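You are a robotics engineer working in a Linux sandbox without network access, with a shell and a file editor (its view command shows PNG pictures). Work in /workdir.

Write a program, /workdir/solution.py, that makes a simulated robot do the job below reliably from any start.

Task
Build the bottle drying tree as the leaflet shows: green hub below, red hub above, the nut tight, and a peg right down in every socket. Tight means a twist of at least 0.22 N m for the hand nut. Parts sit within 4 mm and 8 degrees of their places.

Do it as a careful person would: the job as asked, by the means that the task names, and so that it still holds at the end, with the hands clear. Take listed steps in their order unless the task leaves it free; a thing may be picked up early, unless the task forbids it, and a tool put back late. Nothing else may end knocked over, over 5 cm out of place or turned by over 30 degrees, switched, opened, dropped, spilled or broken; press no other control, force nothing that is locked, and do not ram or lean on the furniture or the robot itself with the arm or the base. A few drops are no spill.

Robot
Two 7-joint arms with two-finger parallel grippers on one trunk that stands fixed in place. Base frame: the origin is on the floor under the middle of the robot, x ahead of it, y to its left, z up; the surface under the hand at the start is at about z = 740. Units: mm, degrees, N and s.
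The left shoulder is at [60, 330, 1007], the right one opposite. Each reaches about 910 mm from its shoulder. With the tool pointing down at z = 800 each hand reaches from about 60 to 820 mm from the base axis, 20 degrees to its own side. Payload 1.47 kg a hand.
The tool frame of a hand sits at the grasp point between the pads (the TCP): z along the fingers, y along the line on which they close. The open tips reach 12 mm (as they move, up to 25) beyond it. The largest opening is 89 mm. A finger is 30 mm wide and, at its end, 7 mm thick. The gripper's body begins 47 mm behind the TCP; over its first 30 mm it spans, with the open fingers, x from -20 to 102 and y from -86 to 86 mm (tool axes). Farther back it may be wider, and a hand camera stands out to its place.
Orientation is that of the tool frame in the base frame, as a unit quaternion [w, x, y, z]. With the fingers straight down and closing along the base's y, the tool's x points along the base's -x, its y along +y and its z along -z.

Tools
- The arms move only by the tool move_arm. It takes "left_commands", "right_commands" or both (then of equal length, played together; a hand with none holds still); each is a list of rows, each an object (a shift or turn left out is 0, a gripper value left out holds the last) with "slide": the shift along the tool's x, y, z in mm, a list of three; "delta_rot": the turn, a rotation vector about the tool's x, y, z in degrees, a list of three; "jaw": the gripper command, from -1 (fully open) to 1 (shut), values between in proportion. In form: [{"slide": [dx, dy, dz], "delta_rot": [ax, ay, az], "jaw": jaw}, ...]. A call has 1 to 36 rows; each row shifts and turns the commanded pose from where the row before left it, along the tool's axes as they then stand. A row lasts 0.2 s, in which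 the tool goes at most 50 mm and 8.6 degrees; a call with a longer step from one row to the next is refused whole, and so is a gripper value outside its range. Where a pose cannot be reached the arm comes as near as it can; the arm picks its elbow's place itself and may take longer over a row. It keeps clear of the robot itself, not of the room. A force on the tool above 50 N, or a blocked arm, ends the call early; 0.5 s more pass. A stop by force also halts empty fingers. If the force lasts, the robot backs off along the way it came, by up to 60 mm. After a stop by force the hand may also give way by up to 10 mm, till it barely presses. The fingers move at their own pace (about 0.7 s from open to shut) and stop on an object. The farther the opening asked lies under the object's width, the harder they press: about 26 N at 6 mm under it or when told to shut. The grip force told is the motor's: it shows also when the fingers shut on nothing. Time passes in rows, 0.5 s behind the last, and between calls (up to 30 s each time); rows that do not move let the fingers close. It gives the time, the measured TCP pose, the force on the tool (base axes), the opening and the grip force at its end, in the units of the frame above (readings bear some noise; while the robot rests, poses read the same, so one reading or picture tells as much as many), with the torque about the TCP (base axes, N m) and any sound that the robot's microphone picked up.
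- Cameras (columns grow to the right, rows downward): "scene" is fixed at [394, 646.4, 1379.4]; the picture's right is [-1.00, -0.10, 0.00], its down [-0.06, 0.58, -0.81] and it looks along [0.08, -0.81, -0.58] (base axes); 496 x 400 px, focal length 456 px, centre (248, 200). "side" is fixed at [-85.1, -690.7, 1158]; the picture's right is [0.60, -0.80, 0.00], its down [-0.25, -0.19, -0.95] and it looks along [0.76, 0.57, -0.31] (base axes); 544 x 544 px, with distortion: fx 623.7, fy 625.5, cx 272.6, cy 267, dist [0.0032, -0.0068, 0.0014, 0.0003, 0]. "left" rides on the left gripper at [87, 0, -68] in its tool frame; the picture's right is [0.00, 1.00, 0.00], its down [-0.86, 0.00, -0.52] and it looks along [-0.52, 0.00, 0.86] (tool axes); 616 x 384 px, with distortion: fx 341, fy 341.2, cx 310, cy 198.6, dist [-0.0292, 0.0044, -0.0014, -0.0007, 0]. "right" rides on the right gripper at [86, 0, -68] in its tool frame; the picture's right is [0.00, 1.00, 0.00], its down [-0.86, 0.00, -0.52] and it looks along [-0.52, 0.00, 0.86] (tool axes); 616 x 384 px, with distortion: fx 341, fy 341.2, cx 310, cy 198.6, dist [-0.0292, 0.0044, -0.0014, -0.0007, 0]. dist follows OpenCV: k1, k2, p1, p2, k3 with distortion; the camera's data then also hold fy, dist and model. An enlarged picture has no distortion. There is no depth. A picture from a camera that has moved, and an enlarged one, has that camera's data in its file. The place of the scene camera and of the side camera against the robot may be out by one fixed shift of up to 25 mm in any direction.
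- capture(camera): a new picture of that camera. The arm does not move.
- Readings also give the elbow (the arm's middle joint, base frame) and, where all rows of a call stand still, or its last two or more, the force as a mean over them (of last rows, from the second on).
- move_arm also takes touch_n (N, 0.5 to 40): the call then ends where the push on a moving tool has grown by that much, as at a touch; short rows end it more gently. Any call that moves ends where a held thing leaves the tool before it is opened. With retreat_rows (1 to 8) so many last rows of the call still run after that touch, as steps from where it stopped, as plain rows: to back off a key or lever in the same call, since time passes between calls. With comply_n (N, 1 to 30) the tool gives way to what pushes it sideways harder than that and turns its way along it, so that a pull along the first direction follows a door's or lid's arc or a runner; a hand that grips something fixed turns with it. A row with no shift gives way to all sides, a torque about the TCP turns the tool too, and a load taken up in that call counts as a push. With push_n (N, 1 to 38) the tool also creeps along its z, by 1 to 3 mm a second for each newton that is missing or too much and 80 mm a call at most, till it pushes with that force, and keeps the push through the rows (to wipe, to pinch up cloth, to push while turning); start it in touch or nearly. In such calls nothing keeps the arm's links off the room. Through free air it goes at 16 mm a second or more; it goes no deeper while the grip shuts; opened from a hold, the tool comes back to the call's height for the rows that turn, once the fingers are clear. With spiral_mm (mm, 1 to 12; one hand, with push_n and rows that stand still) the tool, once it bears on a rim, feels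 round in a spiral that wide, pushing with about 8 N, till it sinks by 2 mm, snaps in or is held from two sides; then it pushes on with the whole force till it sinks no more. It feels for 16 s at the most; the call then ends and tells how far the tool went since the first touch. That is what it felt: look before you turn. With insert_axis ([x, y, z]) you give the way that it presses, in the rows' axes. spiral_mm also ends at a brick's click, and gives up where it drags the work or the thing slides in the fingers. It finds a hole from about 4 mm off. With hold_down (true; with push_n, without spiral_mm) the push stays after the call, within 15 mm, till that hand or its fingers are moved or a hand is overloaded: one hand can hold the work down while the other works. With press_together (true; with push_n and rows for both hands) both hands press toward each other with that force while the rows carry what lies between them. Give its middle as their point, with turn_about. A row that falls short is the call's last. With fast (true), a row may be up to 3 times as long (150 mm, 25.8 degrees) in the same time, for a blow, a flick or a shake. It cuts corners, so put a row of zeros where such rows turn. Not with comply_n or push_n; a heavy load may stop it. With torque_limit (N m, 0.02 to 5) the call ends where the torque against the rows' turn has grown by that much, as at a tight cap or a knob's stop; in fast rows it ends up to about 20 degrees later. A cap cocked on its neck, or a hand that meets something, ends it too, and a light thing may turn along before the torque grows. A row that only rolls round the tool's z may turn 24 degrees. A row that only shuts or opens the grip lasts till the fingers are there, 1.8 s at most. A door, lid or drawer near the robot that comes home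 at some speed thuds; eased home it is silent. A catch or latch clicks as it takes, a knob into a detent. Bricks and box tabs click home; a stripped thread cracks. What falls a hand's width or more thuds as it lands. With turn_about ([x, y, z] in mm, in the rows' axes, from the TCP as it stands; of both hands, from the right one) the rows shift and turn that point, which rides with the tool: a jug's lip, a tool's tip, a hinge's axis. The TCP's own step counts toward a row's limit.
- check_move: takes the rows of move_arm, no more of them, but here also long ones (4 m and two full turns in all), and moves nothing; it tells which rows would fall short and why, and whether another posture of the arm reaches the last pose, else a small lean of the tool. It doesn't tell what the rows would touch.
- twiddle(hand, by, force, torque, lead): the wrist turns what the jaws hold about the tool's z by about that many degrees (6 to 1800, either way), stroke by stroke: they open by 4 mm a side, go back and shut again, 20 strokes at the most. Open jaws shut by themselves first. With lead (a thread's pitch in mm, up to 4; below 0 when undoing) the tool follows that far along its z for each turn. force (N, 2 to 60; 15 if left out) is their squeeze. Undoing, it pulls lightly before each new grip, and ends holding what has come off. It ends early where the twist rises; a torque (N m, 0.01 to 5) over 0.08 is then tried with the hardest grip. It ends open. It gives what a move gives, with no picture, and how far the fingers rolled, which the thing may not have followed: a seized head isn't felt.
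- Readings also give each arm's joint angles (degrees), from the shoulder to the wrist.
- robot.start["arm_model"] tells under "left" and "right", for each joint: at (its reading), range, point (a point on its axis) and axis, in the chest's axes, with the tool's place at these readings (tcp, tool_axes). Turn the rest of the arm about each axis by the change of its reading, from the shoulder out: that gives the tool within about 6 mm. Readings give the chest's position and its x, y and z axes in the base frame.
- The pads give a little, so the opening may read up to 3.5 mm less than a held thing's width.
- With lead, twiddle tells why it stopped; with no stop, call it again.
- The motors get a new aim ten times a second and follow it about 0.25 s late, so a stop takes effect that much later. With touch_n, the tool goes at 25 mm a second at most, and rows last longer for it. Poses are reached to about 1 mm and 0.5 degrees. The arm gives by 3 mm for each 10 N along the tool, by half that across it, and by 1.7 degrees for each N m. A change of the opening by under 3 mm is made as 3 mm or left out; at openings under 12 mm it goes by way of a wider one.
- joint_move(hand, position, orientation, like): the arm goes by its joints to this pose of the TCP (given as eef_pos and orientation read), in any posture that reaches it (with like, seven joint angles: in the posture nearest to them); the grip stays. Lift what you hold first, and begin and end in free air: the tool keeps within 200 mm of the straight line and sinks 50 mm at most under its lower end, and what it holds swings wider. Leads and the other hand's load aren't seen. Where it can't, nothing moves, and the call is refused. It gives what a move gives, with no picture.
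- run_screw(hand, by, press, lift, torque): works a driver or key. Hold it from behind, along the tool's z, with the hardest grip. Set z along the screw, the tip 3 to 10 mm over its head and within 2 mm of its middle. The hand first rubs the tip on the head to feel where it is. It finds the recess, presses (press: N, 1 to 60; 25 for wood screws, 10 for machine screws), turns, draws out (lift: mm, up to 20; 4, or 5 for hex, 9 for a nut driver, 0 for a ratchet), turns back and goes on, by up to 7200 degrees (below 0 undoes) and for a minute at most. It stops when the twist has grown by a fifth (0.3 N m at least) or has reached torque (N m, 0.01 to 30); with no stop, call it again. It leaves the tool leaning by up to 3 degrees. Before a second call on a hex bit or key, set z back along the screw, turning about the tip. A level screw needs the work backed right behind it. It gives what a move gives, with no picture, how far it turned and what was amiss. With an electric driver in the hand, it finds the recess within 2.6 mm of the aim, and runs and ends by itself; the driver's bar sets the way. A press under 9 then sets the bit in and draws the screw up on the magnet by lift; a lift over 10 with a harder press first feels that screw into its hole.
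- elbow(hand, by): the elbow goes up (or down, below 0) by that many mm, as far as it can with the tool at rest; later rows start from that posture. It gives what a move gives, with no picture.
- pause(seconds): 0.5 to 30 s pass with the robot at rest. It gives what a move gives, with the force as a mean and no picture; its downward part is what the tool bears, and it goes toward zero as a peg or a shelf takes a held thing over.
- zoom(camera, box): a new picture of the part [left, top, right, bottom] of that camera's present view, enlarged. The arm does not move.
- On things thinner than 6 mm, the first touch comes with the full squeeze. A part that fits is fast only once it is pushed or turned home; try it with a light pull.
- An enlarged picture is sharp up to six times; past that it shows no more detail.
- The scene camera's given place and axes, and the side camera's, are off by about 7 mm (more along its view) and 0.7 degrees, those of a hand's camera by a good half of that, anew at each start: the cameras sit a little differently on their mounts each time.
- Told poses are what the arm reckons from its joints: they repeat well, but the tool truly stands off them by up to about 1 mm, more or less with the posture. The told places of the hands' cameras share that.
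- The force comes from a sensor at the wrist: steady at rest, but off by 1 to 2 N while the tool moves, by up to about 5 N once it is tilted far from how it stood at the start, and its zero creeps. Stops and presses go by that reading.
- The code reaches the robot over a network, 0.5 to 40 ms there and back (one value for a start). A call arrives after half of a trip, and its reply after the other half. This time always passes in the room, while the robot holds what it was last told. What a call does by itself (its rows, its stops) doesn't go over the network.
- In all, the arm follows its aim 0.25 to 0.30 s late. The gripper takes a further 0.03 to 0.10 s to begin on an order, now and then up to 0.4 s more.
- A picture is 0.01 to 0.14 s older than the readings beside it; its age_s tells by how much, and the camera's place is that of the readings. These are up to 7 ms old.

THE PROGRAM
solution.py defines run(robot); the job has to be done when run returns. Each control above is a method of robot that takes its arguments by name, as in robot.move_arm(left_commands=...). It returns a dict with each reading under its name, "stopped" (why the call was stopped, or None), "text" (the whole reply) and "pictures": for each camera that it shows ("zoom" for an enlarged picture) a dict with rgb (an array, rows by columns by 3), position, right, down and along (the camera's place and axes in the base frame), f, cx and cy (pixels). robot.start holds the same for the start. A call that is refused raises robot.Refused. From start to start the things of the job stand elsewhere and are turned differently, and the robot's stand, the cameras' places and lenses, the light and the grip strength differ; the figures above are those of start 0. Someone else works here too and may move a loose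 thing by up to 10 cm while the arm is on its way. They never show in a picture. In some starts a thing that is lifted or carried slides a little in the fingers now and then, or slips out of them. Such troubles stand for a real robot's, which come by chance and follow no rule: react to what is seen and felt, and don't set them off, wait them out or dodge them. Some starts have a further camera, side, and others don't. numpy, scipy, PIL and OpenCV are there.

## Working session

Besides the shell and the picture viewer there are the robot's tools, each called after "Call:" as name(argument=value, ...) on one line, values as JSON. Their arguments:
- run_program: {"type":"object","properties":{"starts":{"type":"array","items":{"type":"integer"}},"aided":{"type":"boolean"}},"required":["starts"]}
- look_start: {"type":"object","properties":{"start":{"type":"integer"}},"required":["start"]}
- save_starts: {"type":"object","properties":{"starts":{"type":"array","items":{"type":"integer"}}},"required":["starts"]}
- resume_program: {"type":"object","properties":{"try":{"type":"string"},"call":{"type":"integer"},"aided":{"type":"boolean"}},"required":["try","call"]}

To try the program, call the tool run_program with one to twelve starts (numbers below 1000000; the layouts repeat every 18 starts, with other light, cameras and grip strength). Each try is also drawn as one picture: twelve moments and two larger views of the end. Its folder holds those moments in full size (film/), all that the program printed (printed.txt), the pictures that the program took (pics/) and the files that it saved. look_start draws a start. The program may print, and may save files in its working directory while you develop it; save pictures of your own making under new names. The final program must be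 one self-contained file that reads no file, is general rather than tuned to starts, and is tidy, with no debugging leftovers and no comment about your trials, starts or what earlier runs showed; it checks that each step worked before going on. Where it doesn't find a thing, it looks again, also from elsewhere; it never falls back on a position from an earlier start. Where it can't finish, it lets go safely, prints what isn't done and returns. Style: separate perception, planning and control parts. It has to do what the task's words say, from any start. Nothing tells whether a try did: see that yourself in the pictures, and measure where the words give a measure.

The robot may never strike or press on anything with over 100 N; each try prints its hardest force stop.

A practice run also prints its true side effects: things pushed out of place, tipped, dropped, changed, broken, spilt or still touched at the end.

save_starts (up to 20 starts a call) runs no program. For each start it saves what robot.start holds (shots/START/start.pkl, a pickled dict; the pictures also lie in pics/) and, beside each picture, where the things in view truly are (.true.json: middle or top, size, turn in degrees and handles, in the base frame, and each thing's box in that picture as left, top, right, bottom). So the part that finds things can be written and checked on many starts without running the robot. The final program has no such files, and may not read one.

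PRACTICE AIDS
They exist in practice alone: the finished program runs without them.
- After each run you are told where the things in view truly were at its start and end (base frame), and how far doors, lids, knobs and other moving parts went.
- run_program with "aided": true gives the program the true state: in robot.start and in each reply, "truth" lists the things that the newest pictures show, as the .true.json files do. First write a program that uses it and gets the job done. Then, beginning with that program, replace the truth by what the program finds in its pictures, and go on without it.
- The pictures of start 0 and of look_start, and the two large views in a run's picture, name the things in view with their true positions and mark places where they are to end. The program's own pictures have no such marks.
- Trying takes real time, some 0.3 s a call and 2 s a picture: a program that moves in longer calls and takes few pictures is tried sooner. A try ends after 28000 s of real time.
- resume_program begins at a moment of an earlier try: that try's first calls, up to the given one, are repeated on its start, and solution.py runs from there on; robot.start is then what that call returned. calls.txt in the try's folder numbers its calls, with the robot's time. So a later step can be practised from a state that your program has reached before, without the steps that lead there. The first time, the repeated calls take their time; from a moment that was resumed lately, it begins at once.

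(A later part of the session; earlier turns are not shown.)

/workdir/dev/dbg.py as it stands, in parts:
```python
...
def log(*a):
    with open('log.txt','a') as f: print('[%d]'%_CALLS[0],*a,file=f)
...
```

Call:
run_program(starts=[20,21,22,23,24,25,26,27,30])

```text
start 20: the program ran to its end; ended at 1189 s after 791 calls; force stops 0; side effects: tree peg1 is still touched; picture: runs/015_start20/film.png
truly, at the start (base frame, mm): drip dish middle [619.0, 53.0, 844.0], turned -80.0 degrees; green hub middle [443.0, 202.0, 770.0], turned -20.0 degrees; red hub middle [519.0, -156.0, 770.0], turned -98.0 degrees; spacer middle [653.0, 360.0, 760.0], turned -88.0 degrees; drying peg middle [424.0, 369.0, 805.0], turned -60.0 degrees; drying peg middle [493.0, 410.0, 805.0], turned -60.0 degrees; drying peg middle [450.0, 326.0, 805.0], turned -60.0 degrees; drying peg middle [518.0, 367.0, 805.0], turned -60.0 degrees; drying peg middle [526.0, -268.0, 805.0], turned -82.0 degrees; drying peg middle [605.0, -256.0, 805.0], turned -82.0 degrees; drying peg middle [533.0, -317.0, 805.0], turned -82.0 degrees; drying peg middle [612.0, -306.0, 805.0], turned -82.0 degrees; hand nut middle [777.0, -139.0, 751.0], turned -145.0 degrees; peg block middle [471.0, 368.0, 755.0], turned -60.0 degrees; peg block middle [569.0, -287.0, 755.0], turned -82.0 degrees
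truly, at the end (base frame, mm): drip dish middle [618.0, 53.0, 844.0], turned -80.0 degrees; green hub middle [618.0, 52.0, 804.0], turned -80.0 degrees; red hub middle [618.0, 53.0, 904.0], turned 10.0 degrees; spacer middle [618.0, 53.0, 854.0], turned -81.0 degrees; drying peg middle [584.0, 3.0, 834.0], turned -58.0 degrees; drying peg middle [287.0, 400.0, 1100.0], turned 74.0 degrees; drying peg middle [653.0, 102.0, 833.0], turned -173.0 degrees; drying peg middle [519.0, 367.0, 805.0], turned -60.0 degrees; drying peg middle [569.0, 87.0, 834.0], turned -9.0 degrees; drying peg middle [605.0, -256.0, 805.0], turned -82.0 degrees; drying peg middle [533.0, -317.0, 805.0], turned -82.0 degrees; drying peg middle [667.0, 18.0, 834.0], turned 53.0 degrees; hand nut middle [618.0, 53.0, 945.0], turned -120.0 degrees; peg block middle [471.0, 368.0, 755.0], turned -60.0 degrees
Setback with peg 1 in the red hub: the red hub is not where it was
Setback with peg 1 in the red hub: the peg stuck 26 mm over its place
Setback with peg 1 in the red hub: the peg stuck 26 mm over its place
Setback on leaving: the peg stuck 21 mm over its place
Not done: peg 1 in the red hub; peg 2 in the red hub; peg 3 in the red hub; peg 4 in the red hub

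start 21: the program ran to its end; ended at 274 s after 206 calls; force stops 0; side effects: none; picture: runs/015_start21/film.png
truly, at the start (base frame, mm): drip dish middle [600.0, 21.0, 844.0], turned -91.0 degrees; green hub middle [438.0, 209.0, 770.0], turned -49.0 degrees; red hub middle [530.0, -159.0, 770.0], turned -3.0 degrees; spacer middle [730.0, 233.0, 760.0], turned -165.0 degrees; drying peg middle [488.0, 360.0, 805.0], turned -103.0 degrees; drying peg middle [566.0, 343.0, 805.0], turned -103.0 degrees; drying peg middle [477.0, 312.0, 805.0], turned -103.0 degrees; drying peg middle [556.0, 294.0, 805.0], turned -103.0 degrees; drying peg middle [586.0, -307.0, 805.0], turned -99.0 degrees; drying peg middle [665.0, -320.0, 805.0], turned -99.0 degrees; drying peg middle [578.0, -356.0, 805.0], turned -99.0 degrees; drying peg middle [657.0, -369.0, 805.0], turned -99.0 degrees; hand nut middle [667.0, -131.0, 751.0], turned -11.0 degrees; peg block middle [522.0, 327.0, 755.0], turned -103.0 degrees; peg block middle [621.0, -338.0, 755.0], turned -99.0 degrees
truly, at the end (base frame, mm): drip dish middle [519.0, 365.0, 844.0], turned -64.0 degrees; green hub middle [519.0, 365.0, 804.0], turned 117.0 degrees; red hub middle [530.0, -159.0, 770.0], turned -3.0 degrees; spacer middle [730.0, 233.0, 760.0], turned -165.0 degrees; drying peg middle [534.0, 642.0, 746.0], turned -172.0 degrees; drying peg middle [588.0, 538.0, 805.0], turned -132.0 degrees; drying peg middle [507.0, 502.0, 805.0], turned -127.0 degrees; drying peg middle [582.0, 484.0, 805.0], turned -20.0 degrees; drying peg middle [586.0, -307.0, 805.0], turned -99.0 degrees; drying peg middle [665.0, -320.0, 805.0], turned -99.0 degrees; drying peg middle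 [578.0, -356.0, 805.0], turned -99.0 degrees; drying peg middle [657.0, -369.0, 805.0], turned -99.0 degrees; hand nut middle [667.0, -131.0, 751.0], turned -11.0 degrees
Setback with the green hub on the post: stopped in row 9 (left hand): the held thing left the tool; the commanded pose is now the measured one
Setback with the green hub on the post: the green hub does not show in the fingers as it was gripped
Setback with the green hub on the post: the left arm was stopped: stopped (left hand): the held thing left the tool; the commanded pose is now the measured one
Not done: the green hub on the post; the spacer on the post; the red hub on the post; the nut tight; peg 1 in the green hub; peg 2 in the green hub; peg 3 in the green hub; peg 4 in the green hub; peg 1 in the red hub; peg 2 in the red hub; peg 3 in the red hub; peg 4 in the red hub

start 22: the program ran to its end; ended at 1337 s after 878 calls; force stops 0; side effects: none; picture: runs/015_start22/film.png
truly, at the start (base frame, mm): drip dish middle [651.0, 77.0, 844.0], turned 1.0 degrees; green hub middle [468.0, 130.0, 770.0], turned 17.0 degrees; red hub middle [562.0, -161.0, 770.0], turned 3.0 degrees; spacer middle [587.0, 248.0, 760.0], turned 103.0 degrees; drying peg middle [576.0, 379.0, 805.0], turned -95.0 degrees; drying peg middle [656.0, 372.0, 805.0], turned -95.0 degrees; drying peg middle [571.0, 329.0, 805.0], turned -95.0 degrees; drying peg middle [651.0, 322.0, 805.0], turned -95.0 degrees; drying peg middle [615.0, -256.0, 805.0], turned -75.0 degrees; drying peg middle [692.0, -236.0, 805.0], turned -75.0 degrees; drying peg middle [627.0, -305.0, 805.0], turned -75.0 degrees; drying peg middle [705.0, -285.0, 805.0], turned -75.0 degrees; hand nut middle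 [656.0, -92.0, 751.0], turned 123.0 degrees; peg block middle [613.0, 351.0, 755.0], turned -95.0 degrees; peg block middle [660.0, -271.0, 755.0], turned -75.0 degrees
truly, at the end (base frame, mm): drip dish middle [651.0, 77.0, 844.0], turned 1.0 degrees; green hub middle [651.0, 77.0, 804.0], turned -179.0 degrees; red hub middle [652.0, 77.0, 904.0], turned -89.0 degrees; spacer middle [652.0, 77.0, 854.0], turned 92.0 degrees; drying peg middle [711.0, 79.0, 936.0], turned -24.0 degrees; drying peg middle [592.0, 76.0, 934.0], turned 2.0 degrees; drying peg middle [571.0, 329.0, 805.0], turned -95.0 degrees; drying peg middle [693.0, 121.0, 833.0], turned 158.0 degrees; drying peg middle [610.0, 35.0, 834.0], turned 94.0 degrees; drying peg middle [608.0, 120.0, 833.0], turned 39.0 degrees; drying peg middle [653.0, 17.0, 934.0], turned -40.0 degrees; drying peg middle [694.0, 35.0, 833.0], turned 23.0 degrees; hand nut middle [651.0, 77.0, 945.0], turned 167.0 degrees
Setback with peg 3 in the red hub: the peg stands 4 mm too high
Setback with peg 3 in the red hub: the peg stands 11 mm too high
Setback with peg 3 in the red hub: the peg stands 12 mm too high
Not done: peg 3 in the red hub; peg 4 in the red hub

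start 23: the program ran to its end; ended at 590 s after 439 calls; force stops 0; side effects: tree nut is still touched; picture: runs/015_start23/film.png
truly, at the start (base frame, mm): drip dish middle [595.0, -83.0, 844.0], turned 31.0 degrees; green hub middle [393.0, 35.0, 770.0], turned -40.0 degrees; red hub middle [474.0, -302.0, 770.0], turned 76.0 degrees; spacer middle [443.0, 212.0, 760.0], turned 66.0 degrees; drying peg middle [580.0, 189.0, 805.0], turned -99.0 degrees; drying peg middle [659.0, 177.0, 805.0], turned -99.0 degrees; drying peg middle [572.0, 140.0, 805.0], turned -99.0 degrees; drying peg middle [651.0, 127.0, 805.0], turned -99.0 degrees; drying peg middle [552.0, -473.0, 805.0], turned -110.0 degrees; drying peg middle [628.0, -501.0, 805.0], turned -110.0 degrees; drying peg middle [535.0, -520.0, 805.0], turned -110.0 degrees; drying peg middle [611.0, -548.0, 805.0], turned -110.0 degrees; hand nut middle [581.0, -334.0, 751.0], turned 119.0 degrees; peg block middle [581.0, -511.0, 755.0], turned -110.0 degrees
truly, at the end (base frame, mm): drip dish middle [595.0, -83.0, 844.0], turned 31.0 degrees; green hub middle [595.0, -83.0, 804.0], turned 121.0 degrees; red hub middle [595.0, -83.0, 904.0], turned 31.0 degrees; spacer middle [595.0, -83.0, 854.0], turned 121.0 degrees; drying peg middle [580.0, 189.0, 805.0], turned -99.0 degrees; drying peg middle [659.0, 177.0, 805.0], turned -99.0 degrees; drying peg middle [572.0, 140.0, 805.0], turned -99.0 degrees; drying peg middle [651.0, 127.0, 805.0], turned -99.0 degrees; drying peg middle [552.0, -473.0, 805.0], turned -110.0 degrees; drying peg middle [628.0, -501.0, 805.0], turned -110.0 degrees; drying peg middle [535.0, -520.0, 805.0], turned -110.0 degrees; drying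 peg middle [611.0, -548.0, 805.0], turned -110.0 degrees; hand nut middle [320.0, -399.0, 1113.0], turned 61.0 degrees
Setback with the nut tight: the nut did not go on the stud
Setback with the nut tight: there is no clear way for the right arm
Setback with the nut tight: there is no clear way for the right arm
Setback on leaving: there is no clear way for the right arm
Not done: the nut tight; peg 1 in the green hub; peg 2 in the green hub; peg 3 in the green hub; peg 4 in the green hub; peg 1 in the red hub; peg 2 in the red hub; peg 3 in the red hub; peg 4 in the red hub

start 24: the program ran to its end; ended at 1443 s after 936 calls; force stops 0; side effects: none; picture: runs/015_start24/film.png
truly, at the start (base frame, mm): drip dish middle [579.0, 158.0, 844.0], turned -167.0 degrees; green hub middle [427.0, 350.0, 770.0], turned -157.0 degrees; red hub middle [551.0, -102.0, 770.0], turned 72.0 degrees; spacer middle [435.0, 440.0, 760.0], turned -56.0 degrees; drying peg middle [615.0, 438.0, 805.0], turned -67.0 degrees; drying peg middle [689.0, 469.0, 805.0], turned -67.0 degrees; drying peg middle [635.0, 392.0, 805.0], turned -67.0 degrees; drying peg middle [709.0, 423.0, 805.0], turned -67.0 degrees; drying peg middle [627.0, -212.0, 805.0], turned -85.0 degrees; drying peg middle [707.0, -205.0, 805.0], turned -85.0 degrees; drying peg middle [632.0, -262.0, 805.0], turned -85.0 degrees; drying peg middle [711.0, -255.0, 805.0], turned -85.0 degrees; hand nut middle [641.0, 2.0, 751.0], turned 44.0 degrees; peg block middle [669.0, -233.0, 755.0], turned -85.0 degrees; peg block middle [662.0, 430.0, 755.0], turned -67.0 degrees
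truly, at the end (base frame, mm): drip dish middle [579.0, 158.0, 844.0], turned -167.0 degrees; green hub middle [579.0, 158.0, 804.0], turned -168.0 degrees; red hub middle [579.0, 158.0, 904.0], turned 14.0 degrees; spacer middle [579.0, 158.0, 854.0], turned -168.0 degrees; drying peg middle [637.0, 173.0, 934.0], turned -34.0 degrees; drying peg middle [612.0, 209.0, 833.0], turned -123.0 degrees; drying peg middle [629.0, 125.0, 834.0], turned -165.0 degrees; drying peg middle [565.0, 216.0, 934.0], turned -27.0 degrees; drying peg middle [547.0, 108.0, 834.0], turned 105.0 degrees; drying peg middle [529.0, 192.0, 834.0], turned 33.0 degrees; drying peg middle [521.0, 144.0, 934.0], turned 168.0 degrees; drying peg middle [593.0, 100.0, 933.0], turned -77.0 degrees; hand nut middle [579.0, 158.0, 945.0], turned -1.0 degrees
Setback with peg 2 in the green hub: the peg stands 2 mm too high
Setback with peg 4 in the green hub: the peg stands 2 mm too high
Setback with peg 3 in the red hub: the peg stands 4 mm too high
The drying tree is built.

start 25: the program ran to its end; ended at 1032 s after 665 calls; force stops 0; side effects: tree peg6 is still touched; picture: runs/015_start25/film.png
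truly, at the start (base frame, mm): drip dish middle [381.0, 20.0, 844.0], turned 88.0 degrees; green hub middle [422.0, 256.0, 770.0], turned -131.0 degrees; red hub middle [434.0, -247.0, 770.0], turned -156.0 degrees; spacer middle [608.0, -24.0, 760.0], turned 108.0 degrees; drying peg middle [523.0, 252.0, 805.0], turned -79.0 degrees; drying peg middle [602.0, 267.0, 805.0], turned -79.0 degrees; drying peg middle [533.0, 203.0, 805.0], turned -79.0 degrees; drying peg middle [611.0, 218.0, 805.0], turned -79.0 degrees; drying peg middle [469.0, -399.0, 805.0], turned -87.0 degrees; drying peg middle [549.0, -395.0, 805.0], turned -87.0 degrees; drying peg middle [471.0, -449.0, 805.0], turned -87.0 degrees; drying peg middle [551.0, -445.0, 805.0], turned -87.0 degrees; hand nut middle [544.0, -267.0, 751.0], turned 155.0 degrees; peg block middle [567.0, 235.0, 755.0], turned -79.0 degrees; peg block middle [510.0, -422.0, 755.0], turned -87.0 degrees; leaflet middle [748.0, -370.0, 873.0], turned -110.0 degrees
truly, at the end (base frame, mm): drip dish middle [381.0, 20.0, 844.0], turned 88.0 degrees; green hub middle [381.0, 20.0, 804.0], turned -92.0 degrees; red hub middle [381.0, 20.0, 904.0], turned 176.0 degrees; spacer middle [381.0, 20.0, 854.0], turned 178.0 degrees; drying peg middle [523.0, 252.0, 805.0], turned -79.0 degrees; drying peg middle [602.0, 267.0, 805.0], turned -79.0 degrees; drying peg middle [339.0, -21.0, 835.0], turned 175.0 degrees; drying peg middle [426.0, 61.0, 833.0], turned -56.0 degrees; drying peg middle [469.0, -399.0, 805.0], turned -87.0 degrees; drying peg middle [423.0, -24.0, 833.0], turned -113.0 degrees; drying peg middle [313.0, -400.0, 1085.0], turned -134.0 degrees; drying peg middle [552.0, -445.0, 805.0], turned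 -87.0 degrees; hand nut middle [381.0, 20.0, 945.0], turned 162.0 degrees; peg block middle [510.0, -422.0, 755.0], turned -87.0 degrees
Setback with peg 4 in the green hub: there is no clear way for the right arm
Setback with peg 4 in the green hub: the peg stuck 27 mm over its place
Setback with peg 4 in the green hub: the right hand stayed 3.1 off its aim (None)
Setback on leaving: the peg stuck 27 mm over its place
Not done: peg 4 in the green hub; peg 1 in the red hub; peg 2 in the red hub; peg 3 in the red hub; peg 4 in the red hub

start 26: the program ran to its end; ended at 838 s after 540 calls; force stops 0; side effects: none; picture: runs/015_start26/film.png
truly, at the start (base frame, mm): drip dish middle [439.0, 191.0, 844.0], turned 100.0 degrees; green hub middle [296.0, 438.0, 770.0], turned 102.0 degrees; red hub middle [437.0, -48.0, 770.0], turned -77.0 degrees; spacer middle [530.0, 386.0, 760.0], turned 11.0 degrees; drying peg middle [467.0, 567.0, 805.0], turned -84.0 degrees; drying peg middle [546.0, 576.0, 805.0], turned -84.0 degrees; drying peg middle [472.0, 517.0, 805.0], turned -84.0 degrees; drying peg middle [552.0, 526.0, 805.0], turned -84.0 degrees; drying peg middle [509.0, -137.0, 805.0], turned -87.0 degrees; drying peg middle [589.0, -133.0, 805.0], turned -87.0 degrees; drying peg middle [512.0, -187.0, 805.0], turned -87.0 degrees; drying peg middle [591.0, -183.0, 805.0], turned -87.0 degrees; hand nut middle [591.0, 55.0, 751.0], turned 161.0 degrees; peg block middle [509.0, 546.0, 755.0], turned -84.0 degrees; peg block middle [550.0, -160.0, 755.0], turned -87.0 degrees; leaflet middle [829.0, 103.0, 873.0], turned -91.0 degrees
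truly, at the end (base frame, mm): drip dish middle [439.0, 192.0, 844.0], turned 100.0 degrees; green hub middle [440.0, 191.0, 804.0], turned 11.0 degrees; red hub middle [439.0, 191.0, 904.0], turned -78.0 degrees; spacer middle [440.0, 191.0, 854.0], turned 12.0 degrees; drying peg middle [467.0, 567.0, 805.0], turned -84.0 degrees; drying peg middle [546.0, 576.0, 805.0], turned -84.0 degrees; drying peg middle [472.0, 517.0, 805.0], turned -84.0 degrees; drying peg middle [552.0, 526.0, 805.0], turned -84.0 degrees; drying peg middle [510.0, -137.0, 805.0], turned -86.0 degrees; drying peg middle [589.0, -132.0, 805.0], turned -86.0 degrees; drying peg middle [513.0, -187.0, 805.0], turned -86.0 degrees; drying peg middle [593.0, -181.0, 805.0], turned -106.0 degrees; hand nut middle [439.0, 192.0, 945.0], turned 115.0 degrees; peg block middle [509.0, 546.0, 755.0], turned -84.0 degrees
Setback with peg 1 in the green hub: there is no clear way for the right arm
Setback with peg 1 in the green hub: there is no clear way for the right arm
Setback with peg 1 in the green hub: there is no clear way for the right arm
Not done: peg 1 in the green hub; peg 2 in the green hub; peg 3 in the green hub; peg 4 in the green hub; peg 1 in the red hub; peg 2 in the red hub; peg 3 in the red hub; peg 4 in the red hub

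start 27: the program ran to its end; ended at 1125 s after 749 calls; force stops 0; side effects: none; picture: runs/015_start27/film.png
truly, at the start (base frame, mm): drip dish middle [639.0, 79.0, 844.0], turned -94.0 degrees; green hub middle [421.0, -108.0, 770.0], turned 22.0 degrees; red hub middle [537.0, -300.0, 770.0], turned -16.0 degrees; spacer middle [539.0, 412.0, 760.0], turned -153.0 degrees; drying peg middle [370.0, 250.0, 805.0], turned -59.0 degrees; drying peg middle [439.0, 291.0, 805.0], turned -59.0 degrees; drying peg middle [396.0, 207.0, 805.0], turned -59.0 degrees; drying peg middle [465.0, 248.0, 805.0], turned -59.0 degrees; drying peg middle [604.0, -413.0, 805.0], turned -88.0 degrees; drying peg middle [684.0, -410.0, 805.0], turned -88.0 degrees; drying peg middle [606.0, -463.0, 805.0], turned -88.0 degrees; drying peg middle [685.0, -460.0, 805.0], turned -88.0 degrees; hand nut middle [747.0, -261.0, 751.0], turned 177.0 degrees; peg block middle [417.0, 249.0, 755.0], turned -59.0 degrees
truly, at the end (base frame, mm): drip dish middle [639.0, 79.0, 844.0], turned -94.0 degrees; green hub middle [639.0, 79.0, 804.0], turned -93.0 degrees; red hub middle [639.0, 79.0, 904.0], turned -4.0 degrees; spacer middle [639.0, 79.0, 854.0], turned 175.0 degrees; drying peg middle [683.0, 121.0, 834.0], turned 67.0 degrees; drying peg middle [698.0, 76.0, 935.0], turned 63.0 degrees; drying peg middle [396.0, 207.0, 805.0], turned -59.0 degrees; drying peg middle [465.0, 248.0, 805.0], turned -59.0 degrees; drying peg middle [680.0, 34.0, 833.0], turned 35.0 degrees; drying peg middle [600.0, 124.0, 834.0], turned 49.0 degrees; drying peg middle [595.0, 40.0, 834.0], turned 108.0 degrees; drying peg middle [685.0, -460.0, 805.0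], turned -88.0 degrees; hand nut middle [639.0, 79.0, 945.0], turned -86.0 degrees; peg block middle [417.0, 249.0, 755.0], turned -59.0 degrees
Setback with peg 1 in the red hub: the peg stands 3 mm too high
Setback with peg 1 in the red hub: there is no clear way for the left arm
Setback with peg 1 in the red hub: there is no clear way for the left arm
Not done: peg 1 in the red hub; peg 2 in the red hub; peg 3 in the red hub; peg 4 in the red hub

start 30: the program ran to its end; ended at 1303 s after 841 calls; force stops 0; side effects: none; picture: runs/015_start30/film.png
truly, at the start (base frame, mm): drip dish middle [515.0, -74.0, 844.0], turned -99.0 degrees; green hub middle [437.0, 136.0, 770.0], turned -127.0 degrees; red hub middle [378.0, -252.0, 770.0], turned -142.0 degrees; spacer middle [562.0, 101.0, 760.0], turned -152.0 degrees; drying peg middle [455.0, 278.0, 805.0], turned -62.0 degrees; drying peg middle [526.0, 316.0, 805.0], turned -62.0 degrees; drying peg middle [479.0, 234.0, 805.0], turned -62.0 degrees; drying peg middle [549.0, 272.0, 805.0], turned -62.0 degrees; drying peg middle [387.0, -400.0, 805.0], turned -108.0 degrees; drying peg middle [463.0, -426.0, 805.0], turned -108.0 degrees; drying peg middle [371.0, -448.0, 805.0], turned -108.0 degrees; drying peg middle [447.0, -473.0, 805.0], turned -108.0 degrees; hand nut middle [514.0, -250.0, 751.0], turned -130.0 degrees; peg block middle [502.0, 275.0, 755.0], turned -62.0 degrees; peg block middle [417.0, -437.0, 755.0], turned -108.0 degrees; leaflet middle [645.0, -452.0, 873.0], turned -93.0 degrees
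truly, at the end (base frame, mm): drip dish middle [515.0, -74.0, 844.0], turned -99.0 degrees; green hub middle [515.0, -74.0, 804.0], turned -9.0 degrees; red hub middle [516.0, -74.0, 904.0], turned 170.0 degrees; spacer middle [516.0, -74.0, 854.0], turned -9.0 degrees; drying peg middle [527.0, -15.0, 934.0], turned -167.0 degrees; drying peg middle [457.0, -64.0, 934.0], turned -165.0 degrees; drying peg middle [466.0, -110.0, 833.0], turned -115.0 degrees; drying peg middle [563.0, -39.0, 834.0], turned 168.0 degrees; drying peg middle [481.0, -25.0, 833.0], turned -82.0 degrees; drying peg middle [506.0, -134.0, 933.0], turned -2.0 degrees; drying peg middle [551.0, -122.0, 834.0], turned 27.0 degrees; drying peg middle [574.0, -86.0, 935.0], turned 55.0 degrees; hand nut middle [515.0, -74.0, 945.0], turned -145.0 degrees; peg block middle [417.0, -436.0, 755.0], turned -108.0 degrees; peg block middle [502.0, 275.0, 755.0], turned -62.0 degrees; leaflet middle [645.0, -452.0, 873.0], turned -93.0 degrees
Setback with peg 4 in the red hub: the peg stands 2 mm too high
The drying tree is built.
```

```bash
cd /workdir; cat > dev/lg.sh <<'EOF'
#!/bin/bash
# lg.sh run from to
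awk -v a=$2 -v b=$3 '{n=substr($1,2)+0; if(n>=a&&n<=b) print}' /workdir/runs/$1*/log.txt | tr -s ' ' | cut -c1-${4:-150}
EOF
chmod +x dev/lg.sh; dev/lg.sh 015_start21 130 206; echo; grep -n "SETBACK" runs/015_start2[0,3,5,6,7]/log.txt | cut -c1-110; grep -h "SOUND" runs/015*/log.txt | head
```

```text
[130] fit 33 green hub sup 0.91 at [438.71 205.32 739.84] yaw 41.4 op 88.7 d [ 1.4 0.53 -0.16 0.01 -0.01 0.2 ]
[131] fit 34 spacer sup 0.99 at [730.5 232.93 740.03] yaw 15.1 op 88.7 d [-9.82 7.75 0.03 0.01 -0. 0.02]
[132] fit 35 nut sup 0.95 at [ 666.12 -129.84 739.99] yaw -10.9 op 88.7 d [ 0.97 -4.4 -0.01 0. 0. -0.1 ]
[134] fit 36 block sup 0.88 at [ 621.75 -337.9 739.97] yaw 80.7 op 88.7 d [-0.6 4.21 -0.03 -0.02 -0. 0.02]
[135] fit 37 red hub sup 0.93 at [ 531.1 -158.34 740.02] yaw -3.5 op 88.7 d [ 1.04 0.92 0.02 -0. 0. 0.02]
[135] > inspect_tree 
[139] fit 38 post sup 0.97 at [600.29 20.96 932.63] yaw -0.0 op 88.7 d [ 1.24 -1.01 0.13 -0. 0.02 -0.04]
[142] > pick errand(1.22 left green hub[439. 205. 740.] tilt -42)
[147] fit 39 green hub sup 0.96 at [438.65 205.64 740.56] yaw 41.5 op 49.9 d [ 0.17 0.28 0.56 -0. -0. 0.16]
[150] fit 40 green hub sup 0.97 at [438.97 205.35 740.64] yaw 41.6 op 49.9 d [ 0.05 -0.43 0.08 0.01 -0. 0.03]
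[153] fit 41 green hub sup 0.96 at [439.01 205.35 740.56] yaw 41.6 op 49.9 d [ 0.03 -0.02 -0.08 0.01 -0. 0.01]
[155] > line_up left green hub[439. 205. 800.] green hub[600. 21. 774.] post[600. 21. 932.]
[157] fit 42 green hub sup 0.95 at [439.4 204.61 800.29] yaw 41.5 op 31.9 d [ 0.19 1.16 0.22 -0.28 0.06 -0.07]
[162] fit 43 green hub sup 0.96 at [600.27 20.99 964.85] yaw 179.9 op 31.9 d [-0.26 -0.12 0.1 0.04 -0.01 -0.15]
[168] fit 44 post sup 0.91 at [600.11 22.01 933.75] yaw -0.7 op 31.9 d [-0.13 1.06 1.25 0. -0. -0.69]
[171] fit 45 green hub sup 0.94 at [600.73 21.67 957.22] yaw 179.4 op 31.9 d [ 0.01 -0.22 -0.34 0. 0.02 -0.03]
[175] > slide_on left green hub[600. 22. 951.] green hub[600. 22. 775.]
[185] feed to 146.5 -> 146.9 F [0.28 0.15 0.11] off [ -0.07 0.25 146.94 -0.33 0.08 -0.02]
[191] stop: move_arm stopped in row 7 (left hand): the held thing left the tool; the commanded pose is now the measured one
[193] stop: move_arm touch
[194] feed to 5.0 -> 41.7 F [-0.26 -0.11 0.96] off [-0.43 0.62 41.73 -0.43 0.24 -0.21]
[196] stop: move_arm touch
[197] feed to -6.0 -> 41.7 F [-0.13 0.09 1.02] off [-0.37 0.85 41.74 -0.33 0.19 -0.32]
[199] fit 46 green hub sup 0.42 at [603.11 37.26 811.16] yaw 158.5 op 11.9 d [ 0.28 4.73 -7.08 11.49 -0.07 -20.62]
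[199] SETBACK the green hub does not show in the fingers as it was gripped
[200] > survey 
[202] stop: joint_move stopped (left hand): the held thing left the tool; the commanded pose is now the measured one
[202] SETBACK the left arm was stopped: stopped (left hand): the held thing left the tool; the commanded pose is now the measured one
[206] real time 287 {'pause': 58, 'capture': 6, 'joint_move': 118, 'zoom': 32, 'move_arm': 50} cpu 19.05594149 22:54:54

runs/015_start20/log.txt:198:[658] SETBACK the red hub is not where it was
runs/015_start20/log.txt:218:[704] SETBACK the peg stuck 26 mm over its place
runs/015_start20/log.txt:238:[751] SETBACK the peg stuck 26 mm over its place
runs/015_start20/log.txt:252:[785] SETBACK the peg stuck 21 mm over its place
runs/015_start23/log.txt:104:[353] SETBACK the nut did not go on the stud
runs/015_start23/log.txt:114:[391] SETBACK there is no clear way for the right arm
runs/015_start23/log.txt:124:[430] SETBACK there is no clear way for the right arm
runs/015_start23/log.txt:128:[435] SETBACK there is no clear way for the right arm
runs/015_start25/log.txt:167:[545] SETBACK there is no clear way for the right arm
runs/015_start25/log.txt:186:[588] SETBACK the peg stuck 27 mm over its place
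runs/015_start25/log.txt:200:[627] SETBACK the right hand stayed 3.1 off its aim (None)
runs/015_start25/log.txt:213:[659] SETBACK the peg stuck 27 mm over its place
runs/015_start26/log.txt:122:[372] SETBACK there is no clear way for the right arm
runs/015_start26/log.txt:146:[438] SETBACK there is no clear way for the right arm
runs/015_start26/log.txt:170:[505] SETBACK there is no clear way for the right arm
runs/015_start27/log.txt:211:[696] SETBACK the peg stands 3 mm too high
runs/015_start27/log.txt:219:[724] SETBACK there is no clear way for the left arm
runs/015_start27/log.txt:227:[748] SETBACK there is no clear way for the left arm
```

View /workdir/runs/015_start21/film.png

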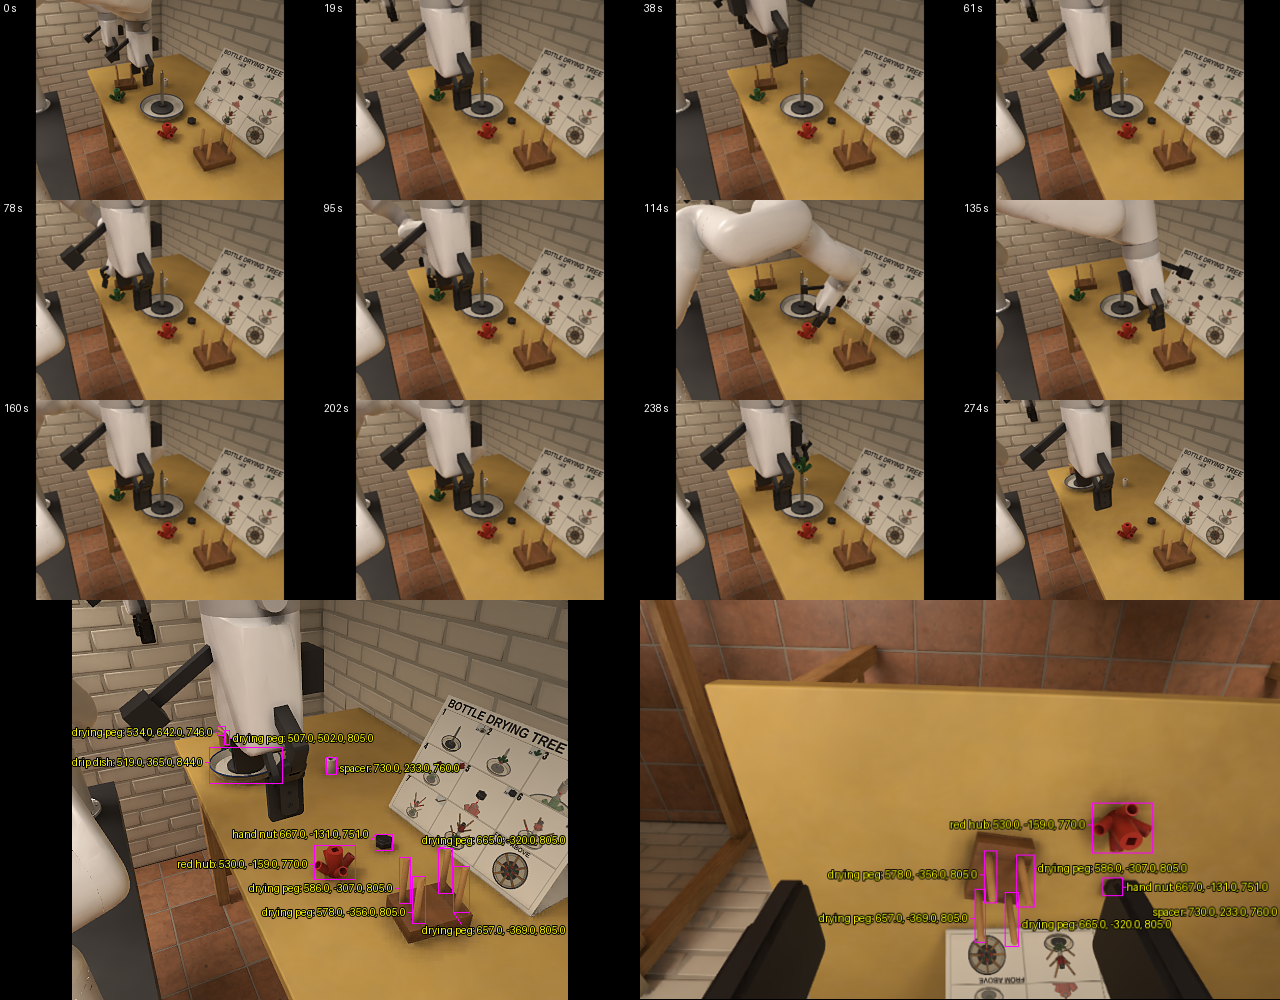

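```bash
cd /workdir && dev/lg.sh 015_start20 632 660; dev/lg.sh 015_start20 685 704; echo; dev/lg.sh 015_start23 315 353;  dev/lg.sh 015_start23 386 391; echo; dev/lg.sh 015_start25 528 545; dev/lg.sh 015_start25 570 588;  echo; dev/lg.sh 015_start26 356 372
```

```text
[637] fit 97 peg sup 0.74 at [493.06 410.23 745.01] yaw -59.6 op 29.3 d [-0.14 -0.33 0.01 0.77 0.32 0. ]
[640] fit 98 peg sup 0.77 at [492.93 410.15 745.05] yaw -59.6 op 29.3 d [ 0.01 -0.15 0.04 -0. 0.09 0. ]
[643] fit 99 peg sup 0.82 at [492.9 410.08 745.09] yaw -59.6 op 29.3 d [ 0.04 -0.06 0.04 -0.48 -0.36 0. ]
[645] > line_up left peg[492. 410. 805.] peg[637. 56. 888.] red hub[618. 53. 873.]
[647] fit 100 peg sup 0.78 at [489.68 404.49 804.5 ] yaw -59.7 op 10.7 d [ 0.41 -0.98 -0.49 -2.91 0.11 -0. ]
[652] fit 101 peg sup 0.85 at [665.49 62.33 922.49] yaw 9.1 op 10.7 d [-0.4 1.15 -0.08 0.72 0.18 0. ]
[658] fit 102 red hub sup 0.00 at [618.21 52.63 873.42] yaw 99.1 op 10.7 d [0. 0. 0. 0. 0. 0.]
[658] SETBACK the red hub is not where it was
[659] > survey 
[686] fit 110 block sup 0.86 at [471.1 369.58 739.94] yaw -59.7 op 10.7 d [-1.15 -0.22 -0.06 0. 0. 0.14]
[689] fit 111 peg sup 0.85 at [423.34 370.35 780.13] yaw -39.6 op 10.7 d [-0.24 -0.8 0.47 0.5 -0.11 -0. ]
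[695] stop: move_arm touch
[697] stop: move_arm touch
[698] feed to 5.0 -> 26.1 F [ 0.1 -0.34 0.34] off [-0.4 0.18 26.09 -0. 0.09 -0.13]
[700] stop: move_arm touch
[701] feed to -6.0 -> 26.1 F [ 0.21 -0.38 0.31] off [-0.47 0.26 26.09 -0. 0.09 -0.13]
[703] fit 112 peg sup 0.86 at [423.95 372.18 771.27] yaw -39.6 op 10.7 d [ 0.1 -0.48 0.23 0.74 -0.05 -0. ]
[704] SETBACK the peg stuck 26 mm over its place

[318] fit 52 nut sup 0.89 at [ 582. -333.38 740. ] yaw -0.8 op 56.8 d [ 0.13 0.47 0. -0. 0. -0.13]
[321] fit 53 nut sup 0.96 at [ 582.01 -333.33 740.04] yaw -0.7 op 56.8 d [ 0.01 0.05 0.03 -0. 0. 0.11]
[324] fit 54 nut sup 0.97 at [ 581.78 -333.49 739.92] yaw -0.9 op 56.8 d [-0.23 -0.17 -0.12 0. -0. -0.13]
[326] > line_up right nut[ 582. -334. 800.] nut[595. -83. 934.] red hub[595. -83. 874.]
[328] fit 55 nut sup 0.93 at [ 581.36 -333.54 799.77] yaw -0.5 op 37.2 d [ 0.4 0.18 0.15 -0.31 -0.1 0.38]
[333] fit 56 nut sup 0.88 at [594.93 -84.4 965.2 ] yaw 31.4 op 37.2 d [ 0.06 0.12 0.33 1.73 0.09 -0.07]
[339] fit 57 red hub sup 0.88 at [595.41 -82.71 874.05] yaw -58.5 op 37.2 d [ 0.1 0.08 0.03 0.01 -0. 0.03]
[342] fit 58 nut sup 0.88 at [594.95 -82.86 955.83] yaw 31.6 op 37.2 d [ 0.21 0.21 -0.18 0.09 -0.01 0.06]
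[346] > screw_on right nut[595. -82. 950.] nut[595. -83. 934.]
[349] stop: move_arm touch
[351] stop: move_arm touch
[352] feed to 5.0 -> 12.8 F [-0.27 0.06 -0.04] off [ 0.49 -0.09 12.83 -0.02 -0.15 -0.41]
[353] SETBACK the nut did not go on the stud
[387] fit 62 red hub sup 0.93 at [594.59 -83.12 873.95] yaw -58.6 op 88.7 d [-0.86 -0.09 -0.11 -0.01 0. -0.03]
[389] fit 63 nut sup 0.94 at [ 320.05 -400.04 1102.05] yaw -58.9 op 37.2 d [-0.21 -0.16 -0.07 -0.99 -0.18 0.77]
[389] > set_down right nut[ 320. -400. 1102.] nut[420. 120. 740.]
[391] fit 64 nut sup 0.94 at [ 320.06 -400.03 1102.06] yaw -58.9 op 37.2 d [-0.02 -0.01 0.01 0.02 -0.1 0.04]
[391] SETBACK there is no clear way for the right arm

[531] > pick errand(0.83 right peg[ 473. -449. 745.] tilt -15)
[535] fit 84 peg sup 0.82 at [ 472.48 -448.69 745.02] yaw -87.0 op 29.6 d [-0.5 -0.78 0.02 -0. -0.32 -0. ]
[538] fit 85 peg sup 0.82 at [ 472.35 -448.73 745.06] yaw -87.0 op 29.6 d [ 0.04 -0.13 0.04 -0.04 -0. -0. ]
[541] fit 86 peg sup 0.85 at [ 472.23 -448.82 745.1 ] yaw -87.0 op 29.6 d [ 0.08 -0.13 0.04 -0.07 -0.1 -0. ]
[543] > line_up right peg[ 472. -448. 804.] peg[368. 35. 788.] green hub[382. 20. 774.]
[545] fit 87 peg sup 0.94 at [ 471.13 -450.82 808.73] yaw -87.1 op 11.2 d [0. 0.59 4.39 1.11 0.37 0. ]
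[545] SETBACK there is no clear way for the right arm
[573] fit 95 block sup 0.79 at [ 510.75 -421.02 739.64] yaw -86.6 op 11.2 d [-0.63 -1.27 -0.36 0.01 -0. 0.39]
[576] fit 96 peg sup 0.82 at [ 549.42 -393.39 777.37] yaw -26.3 op 11.2 d [-0.05 -1.74 -0.62 1.32 -0.12 -0. ]
[581] stop: move_arm touch
[582] feed to 5.0 -> 28.1 F [ 0.02 -0.08 0.07] off [-0.29 -0.28 28.13 -0.07 0.13 -0.06]
[584] stop: move_arm touch
[585] feed to -6.0 -> 28.0 F [-0.04 -0.03 0.2 ] off [-0.16 -0.32 28.03 -0.07 0.13 -0.06]
[587] fit 97 peg sup 0.85 at [ 547.42 -390.88 772.06] yaw -26.7 op 11.2 d [ 0.03 -1.79 -0.63 -0.95 -0.08 0. ]
[588] SETBACK the peg stuck 27 mm over its place

[356] > pick errand(1.04 right peg[ 593. -181. 745.] tilt 30)
[362] fit 61 peg sup 1.00 at [ 592.67 -181.44 745.02] yaw -86.9 op 28.9 d [ 0.11 -0.15 0.02 0.78 0.48 -0. ]
[365] fit 62 peg sup 0.90 at [ 591.54 -182.13 745.07] yaw -86.9 op 28.9 d [ 0.63 -1.17 0.07 -0.68 -0.34 -0. ]
[368] fit 63 peg sup 0.91 at [ 591.37 -182.11 745.13] yaw -86.9 op 28.9 d [-0.04 -0.17 0.06 -0.01 -0.06 -0. ]
[370] > line_up right peg[ 591. -182. 804.] peg[424. 203. 788.] green hub[440. 192. 774.]
[372] fit 64 peg sup 0.95 at [ 592.09 -182.8 806.04] yaw -86.9 op 11.2 d [-0.72 0.77 2.01 -0.26 -0.07 0. ]
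[372] SETBACK there is no clear way for the right arm
```

```bash
cd /workdir && for s in 20 22 24 25 27 30; do echo == $s; grep "feed to -7\|< height_in\|press_home\|< try_tw\|> pick.*peg" runs/015_start$s/log.txt | tr -s ' ' | sed 's/.*> pick.*\(left\|right\).*tilt/\1 tilt/; s/.*feed to -7.0//; s/off.*//; s/.*< height_in/h/; s/.*press_home.*/PRESS/' | tr '\n' ' ' | sed 's/\(left\|right\) tilt/\n&/g'; echo; done; grep -h "moment" runs/015_start24/log.txt | cut -d' ' -f9- | tr '\n' ';'
```

```text
== 20
h -0.26 h 0.18 h -0.61 [393] < try_twist 0.33 h -0.61 
right tilt 30)  -> 2.0 F [ 0.16 -0.12 0.6 ]  h 0.01 
right tilt -15)  -> 0.3 F [-1.98 -6.02 17.12]  h 0.84 
left tilt 15)  -> -5.5 F [ 0.61 -0.69 16.11]  h 0.92 
left tilt -15)  -> -4.0 F [-3.08 -0.93 19.3 ]  h 0.71 
left tilt -60) 
== 22
h 0.10 h 0.25 h -0.33 [399] < try_twist 0.46 h -1.15 
right tilt 30)  -> 2.0 F [-0.75 0.7 11.35]  h -0.08 
left tilt 30)  -> -1.2 F [ 0.87 0.65 18.9 ]  h -0.13 
right tilt 15)  -> -6.7 F [-0.48 -2.21 14.08]  h -0.83 
right tilt -15)  -> -3.9 F [ 0.17 1.97 13.16]  h 0.36 
left tilt 65)  -> -6.0 F [ 1.98 -0.15 18.95]  h 1.26 
left tilt 15)  -> -3.5 F [-2.45 3.02 15.19]  h 0.87 
right tilt 15)  -> -0.4 F [-2.43 -4.64 14.61]  h 4.12 PRESS h 11.41 PRESS h 11.61 
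== 24
h -0.06 h -0.06 h 0.29 [360] < try_twist 0.28 h -0.05 
left tilt -45)  -> 0.9 F [-0.21 -0.01 0.51]  h 0.30 
right tilt 30)  -> -1.5 F [-3.34 -0.73 7.38]  h 2.22 PRESS h 0.86 
left tilt 15)  -> -4.6 F [ 0.6 -1.32 18.59]  h 0.83 
right tilt -15)  -> 1.0 F [-0.95 2.06 18.68]  h 2.01 PRESS h -0.00 
left tilt -45)  -> 2.1 F [-0.03 -0.25 17.32]  h -0.06 
left tilt 15)  -> -6.4 F [-1.96 -2.23 18.52]  h 1.11 
right tilt 15)  -> 2.1 F [ 0.24 -5.47 17.98]  h 3.58 PRESS h -0.03 
right tilt 15)  -> -2.9 F [ 1.79 5.25 17.86]  h 0.84 
== 25
h -0.31 h 0.09 h 0.19 [349] < try_twist 0.34 h -0.13 
right tilt -15)  -> 3.7 F [ 0.61 -2.78 14.48]  h 1.34 
left tilt -15)  -> -5.8 F [ 1.14 -2.11 17.27]  h 0.34 
left tilt -15)  -> -8.0 F [ 2.46 -3.06 16.94]  h 0.36 
right tilt -15) 
== 27
h -0.18 h -0.00 h -0.35 [412] < try_twist 0.37 h -0.70 
right tilt 30)  -> 2.4 F [-0.28 -0.08 0.03]  h -0.10 
right tilt 15)  -> 0.6 F [1.78 0.06 0.53]  h 0.01 
right tilt -15)  -> 0.7 F [ 1.32 -1.12 1.51]  h 0.20 
left tilt -30)  -> 0.4 F [-1.29 -0.43 13.78]  h 0.31 
left tilt 65)  -> 3.0 F [-0.5 -3.22 17.89]  h 2.90 PRESS PRESS 
== 30
h 0.10 h -0.36 h 0.40 [354] < try_twist 0.76 h -0.09 
left tilt 15)  -> 2.5 F [-2.85 0.04 0.14]  h 0.78 
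right tilt -30)  -> 0.8 F [ 4.22 -2.58 19.13]  h 0.98 
left tilt -15)  -> -3.9 F [-2.76 -4.43 20.28]  h 1.43 
right tilt -15)  -> 1.1 F [-5.03 3.16 18.57]  h 1.06 
right tilt 30)  -> 2.4 F [-0.89 0.96 1. ]  h 0.70 
left tilt -15)  -> 0.1 F [ 0.61 -4.71 20.82]  h 1.76 
right tilt -15)  -> 0.7 F [ 2.16 -0.89 15.64]  h 1.87 
left tilt -15)  -> 0.7 F [ 5.91 -1.71 20.19]  h 2.17 PRESS h -0.48 
[-0.17, -0.26, 0.19] 35.9;
```

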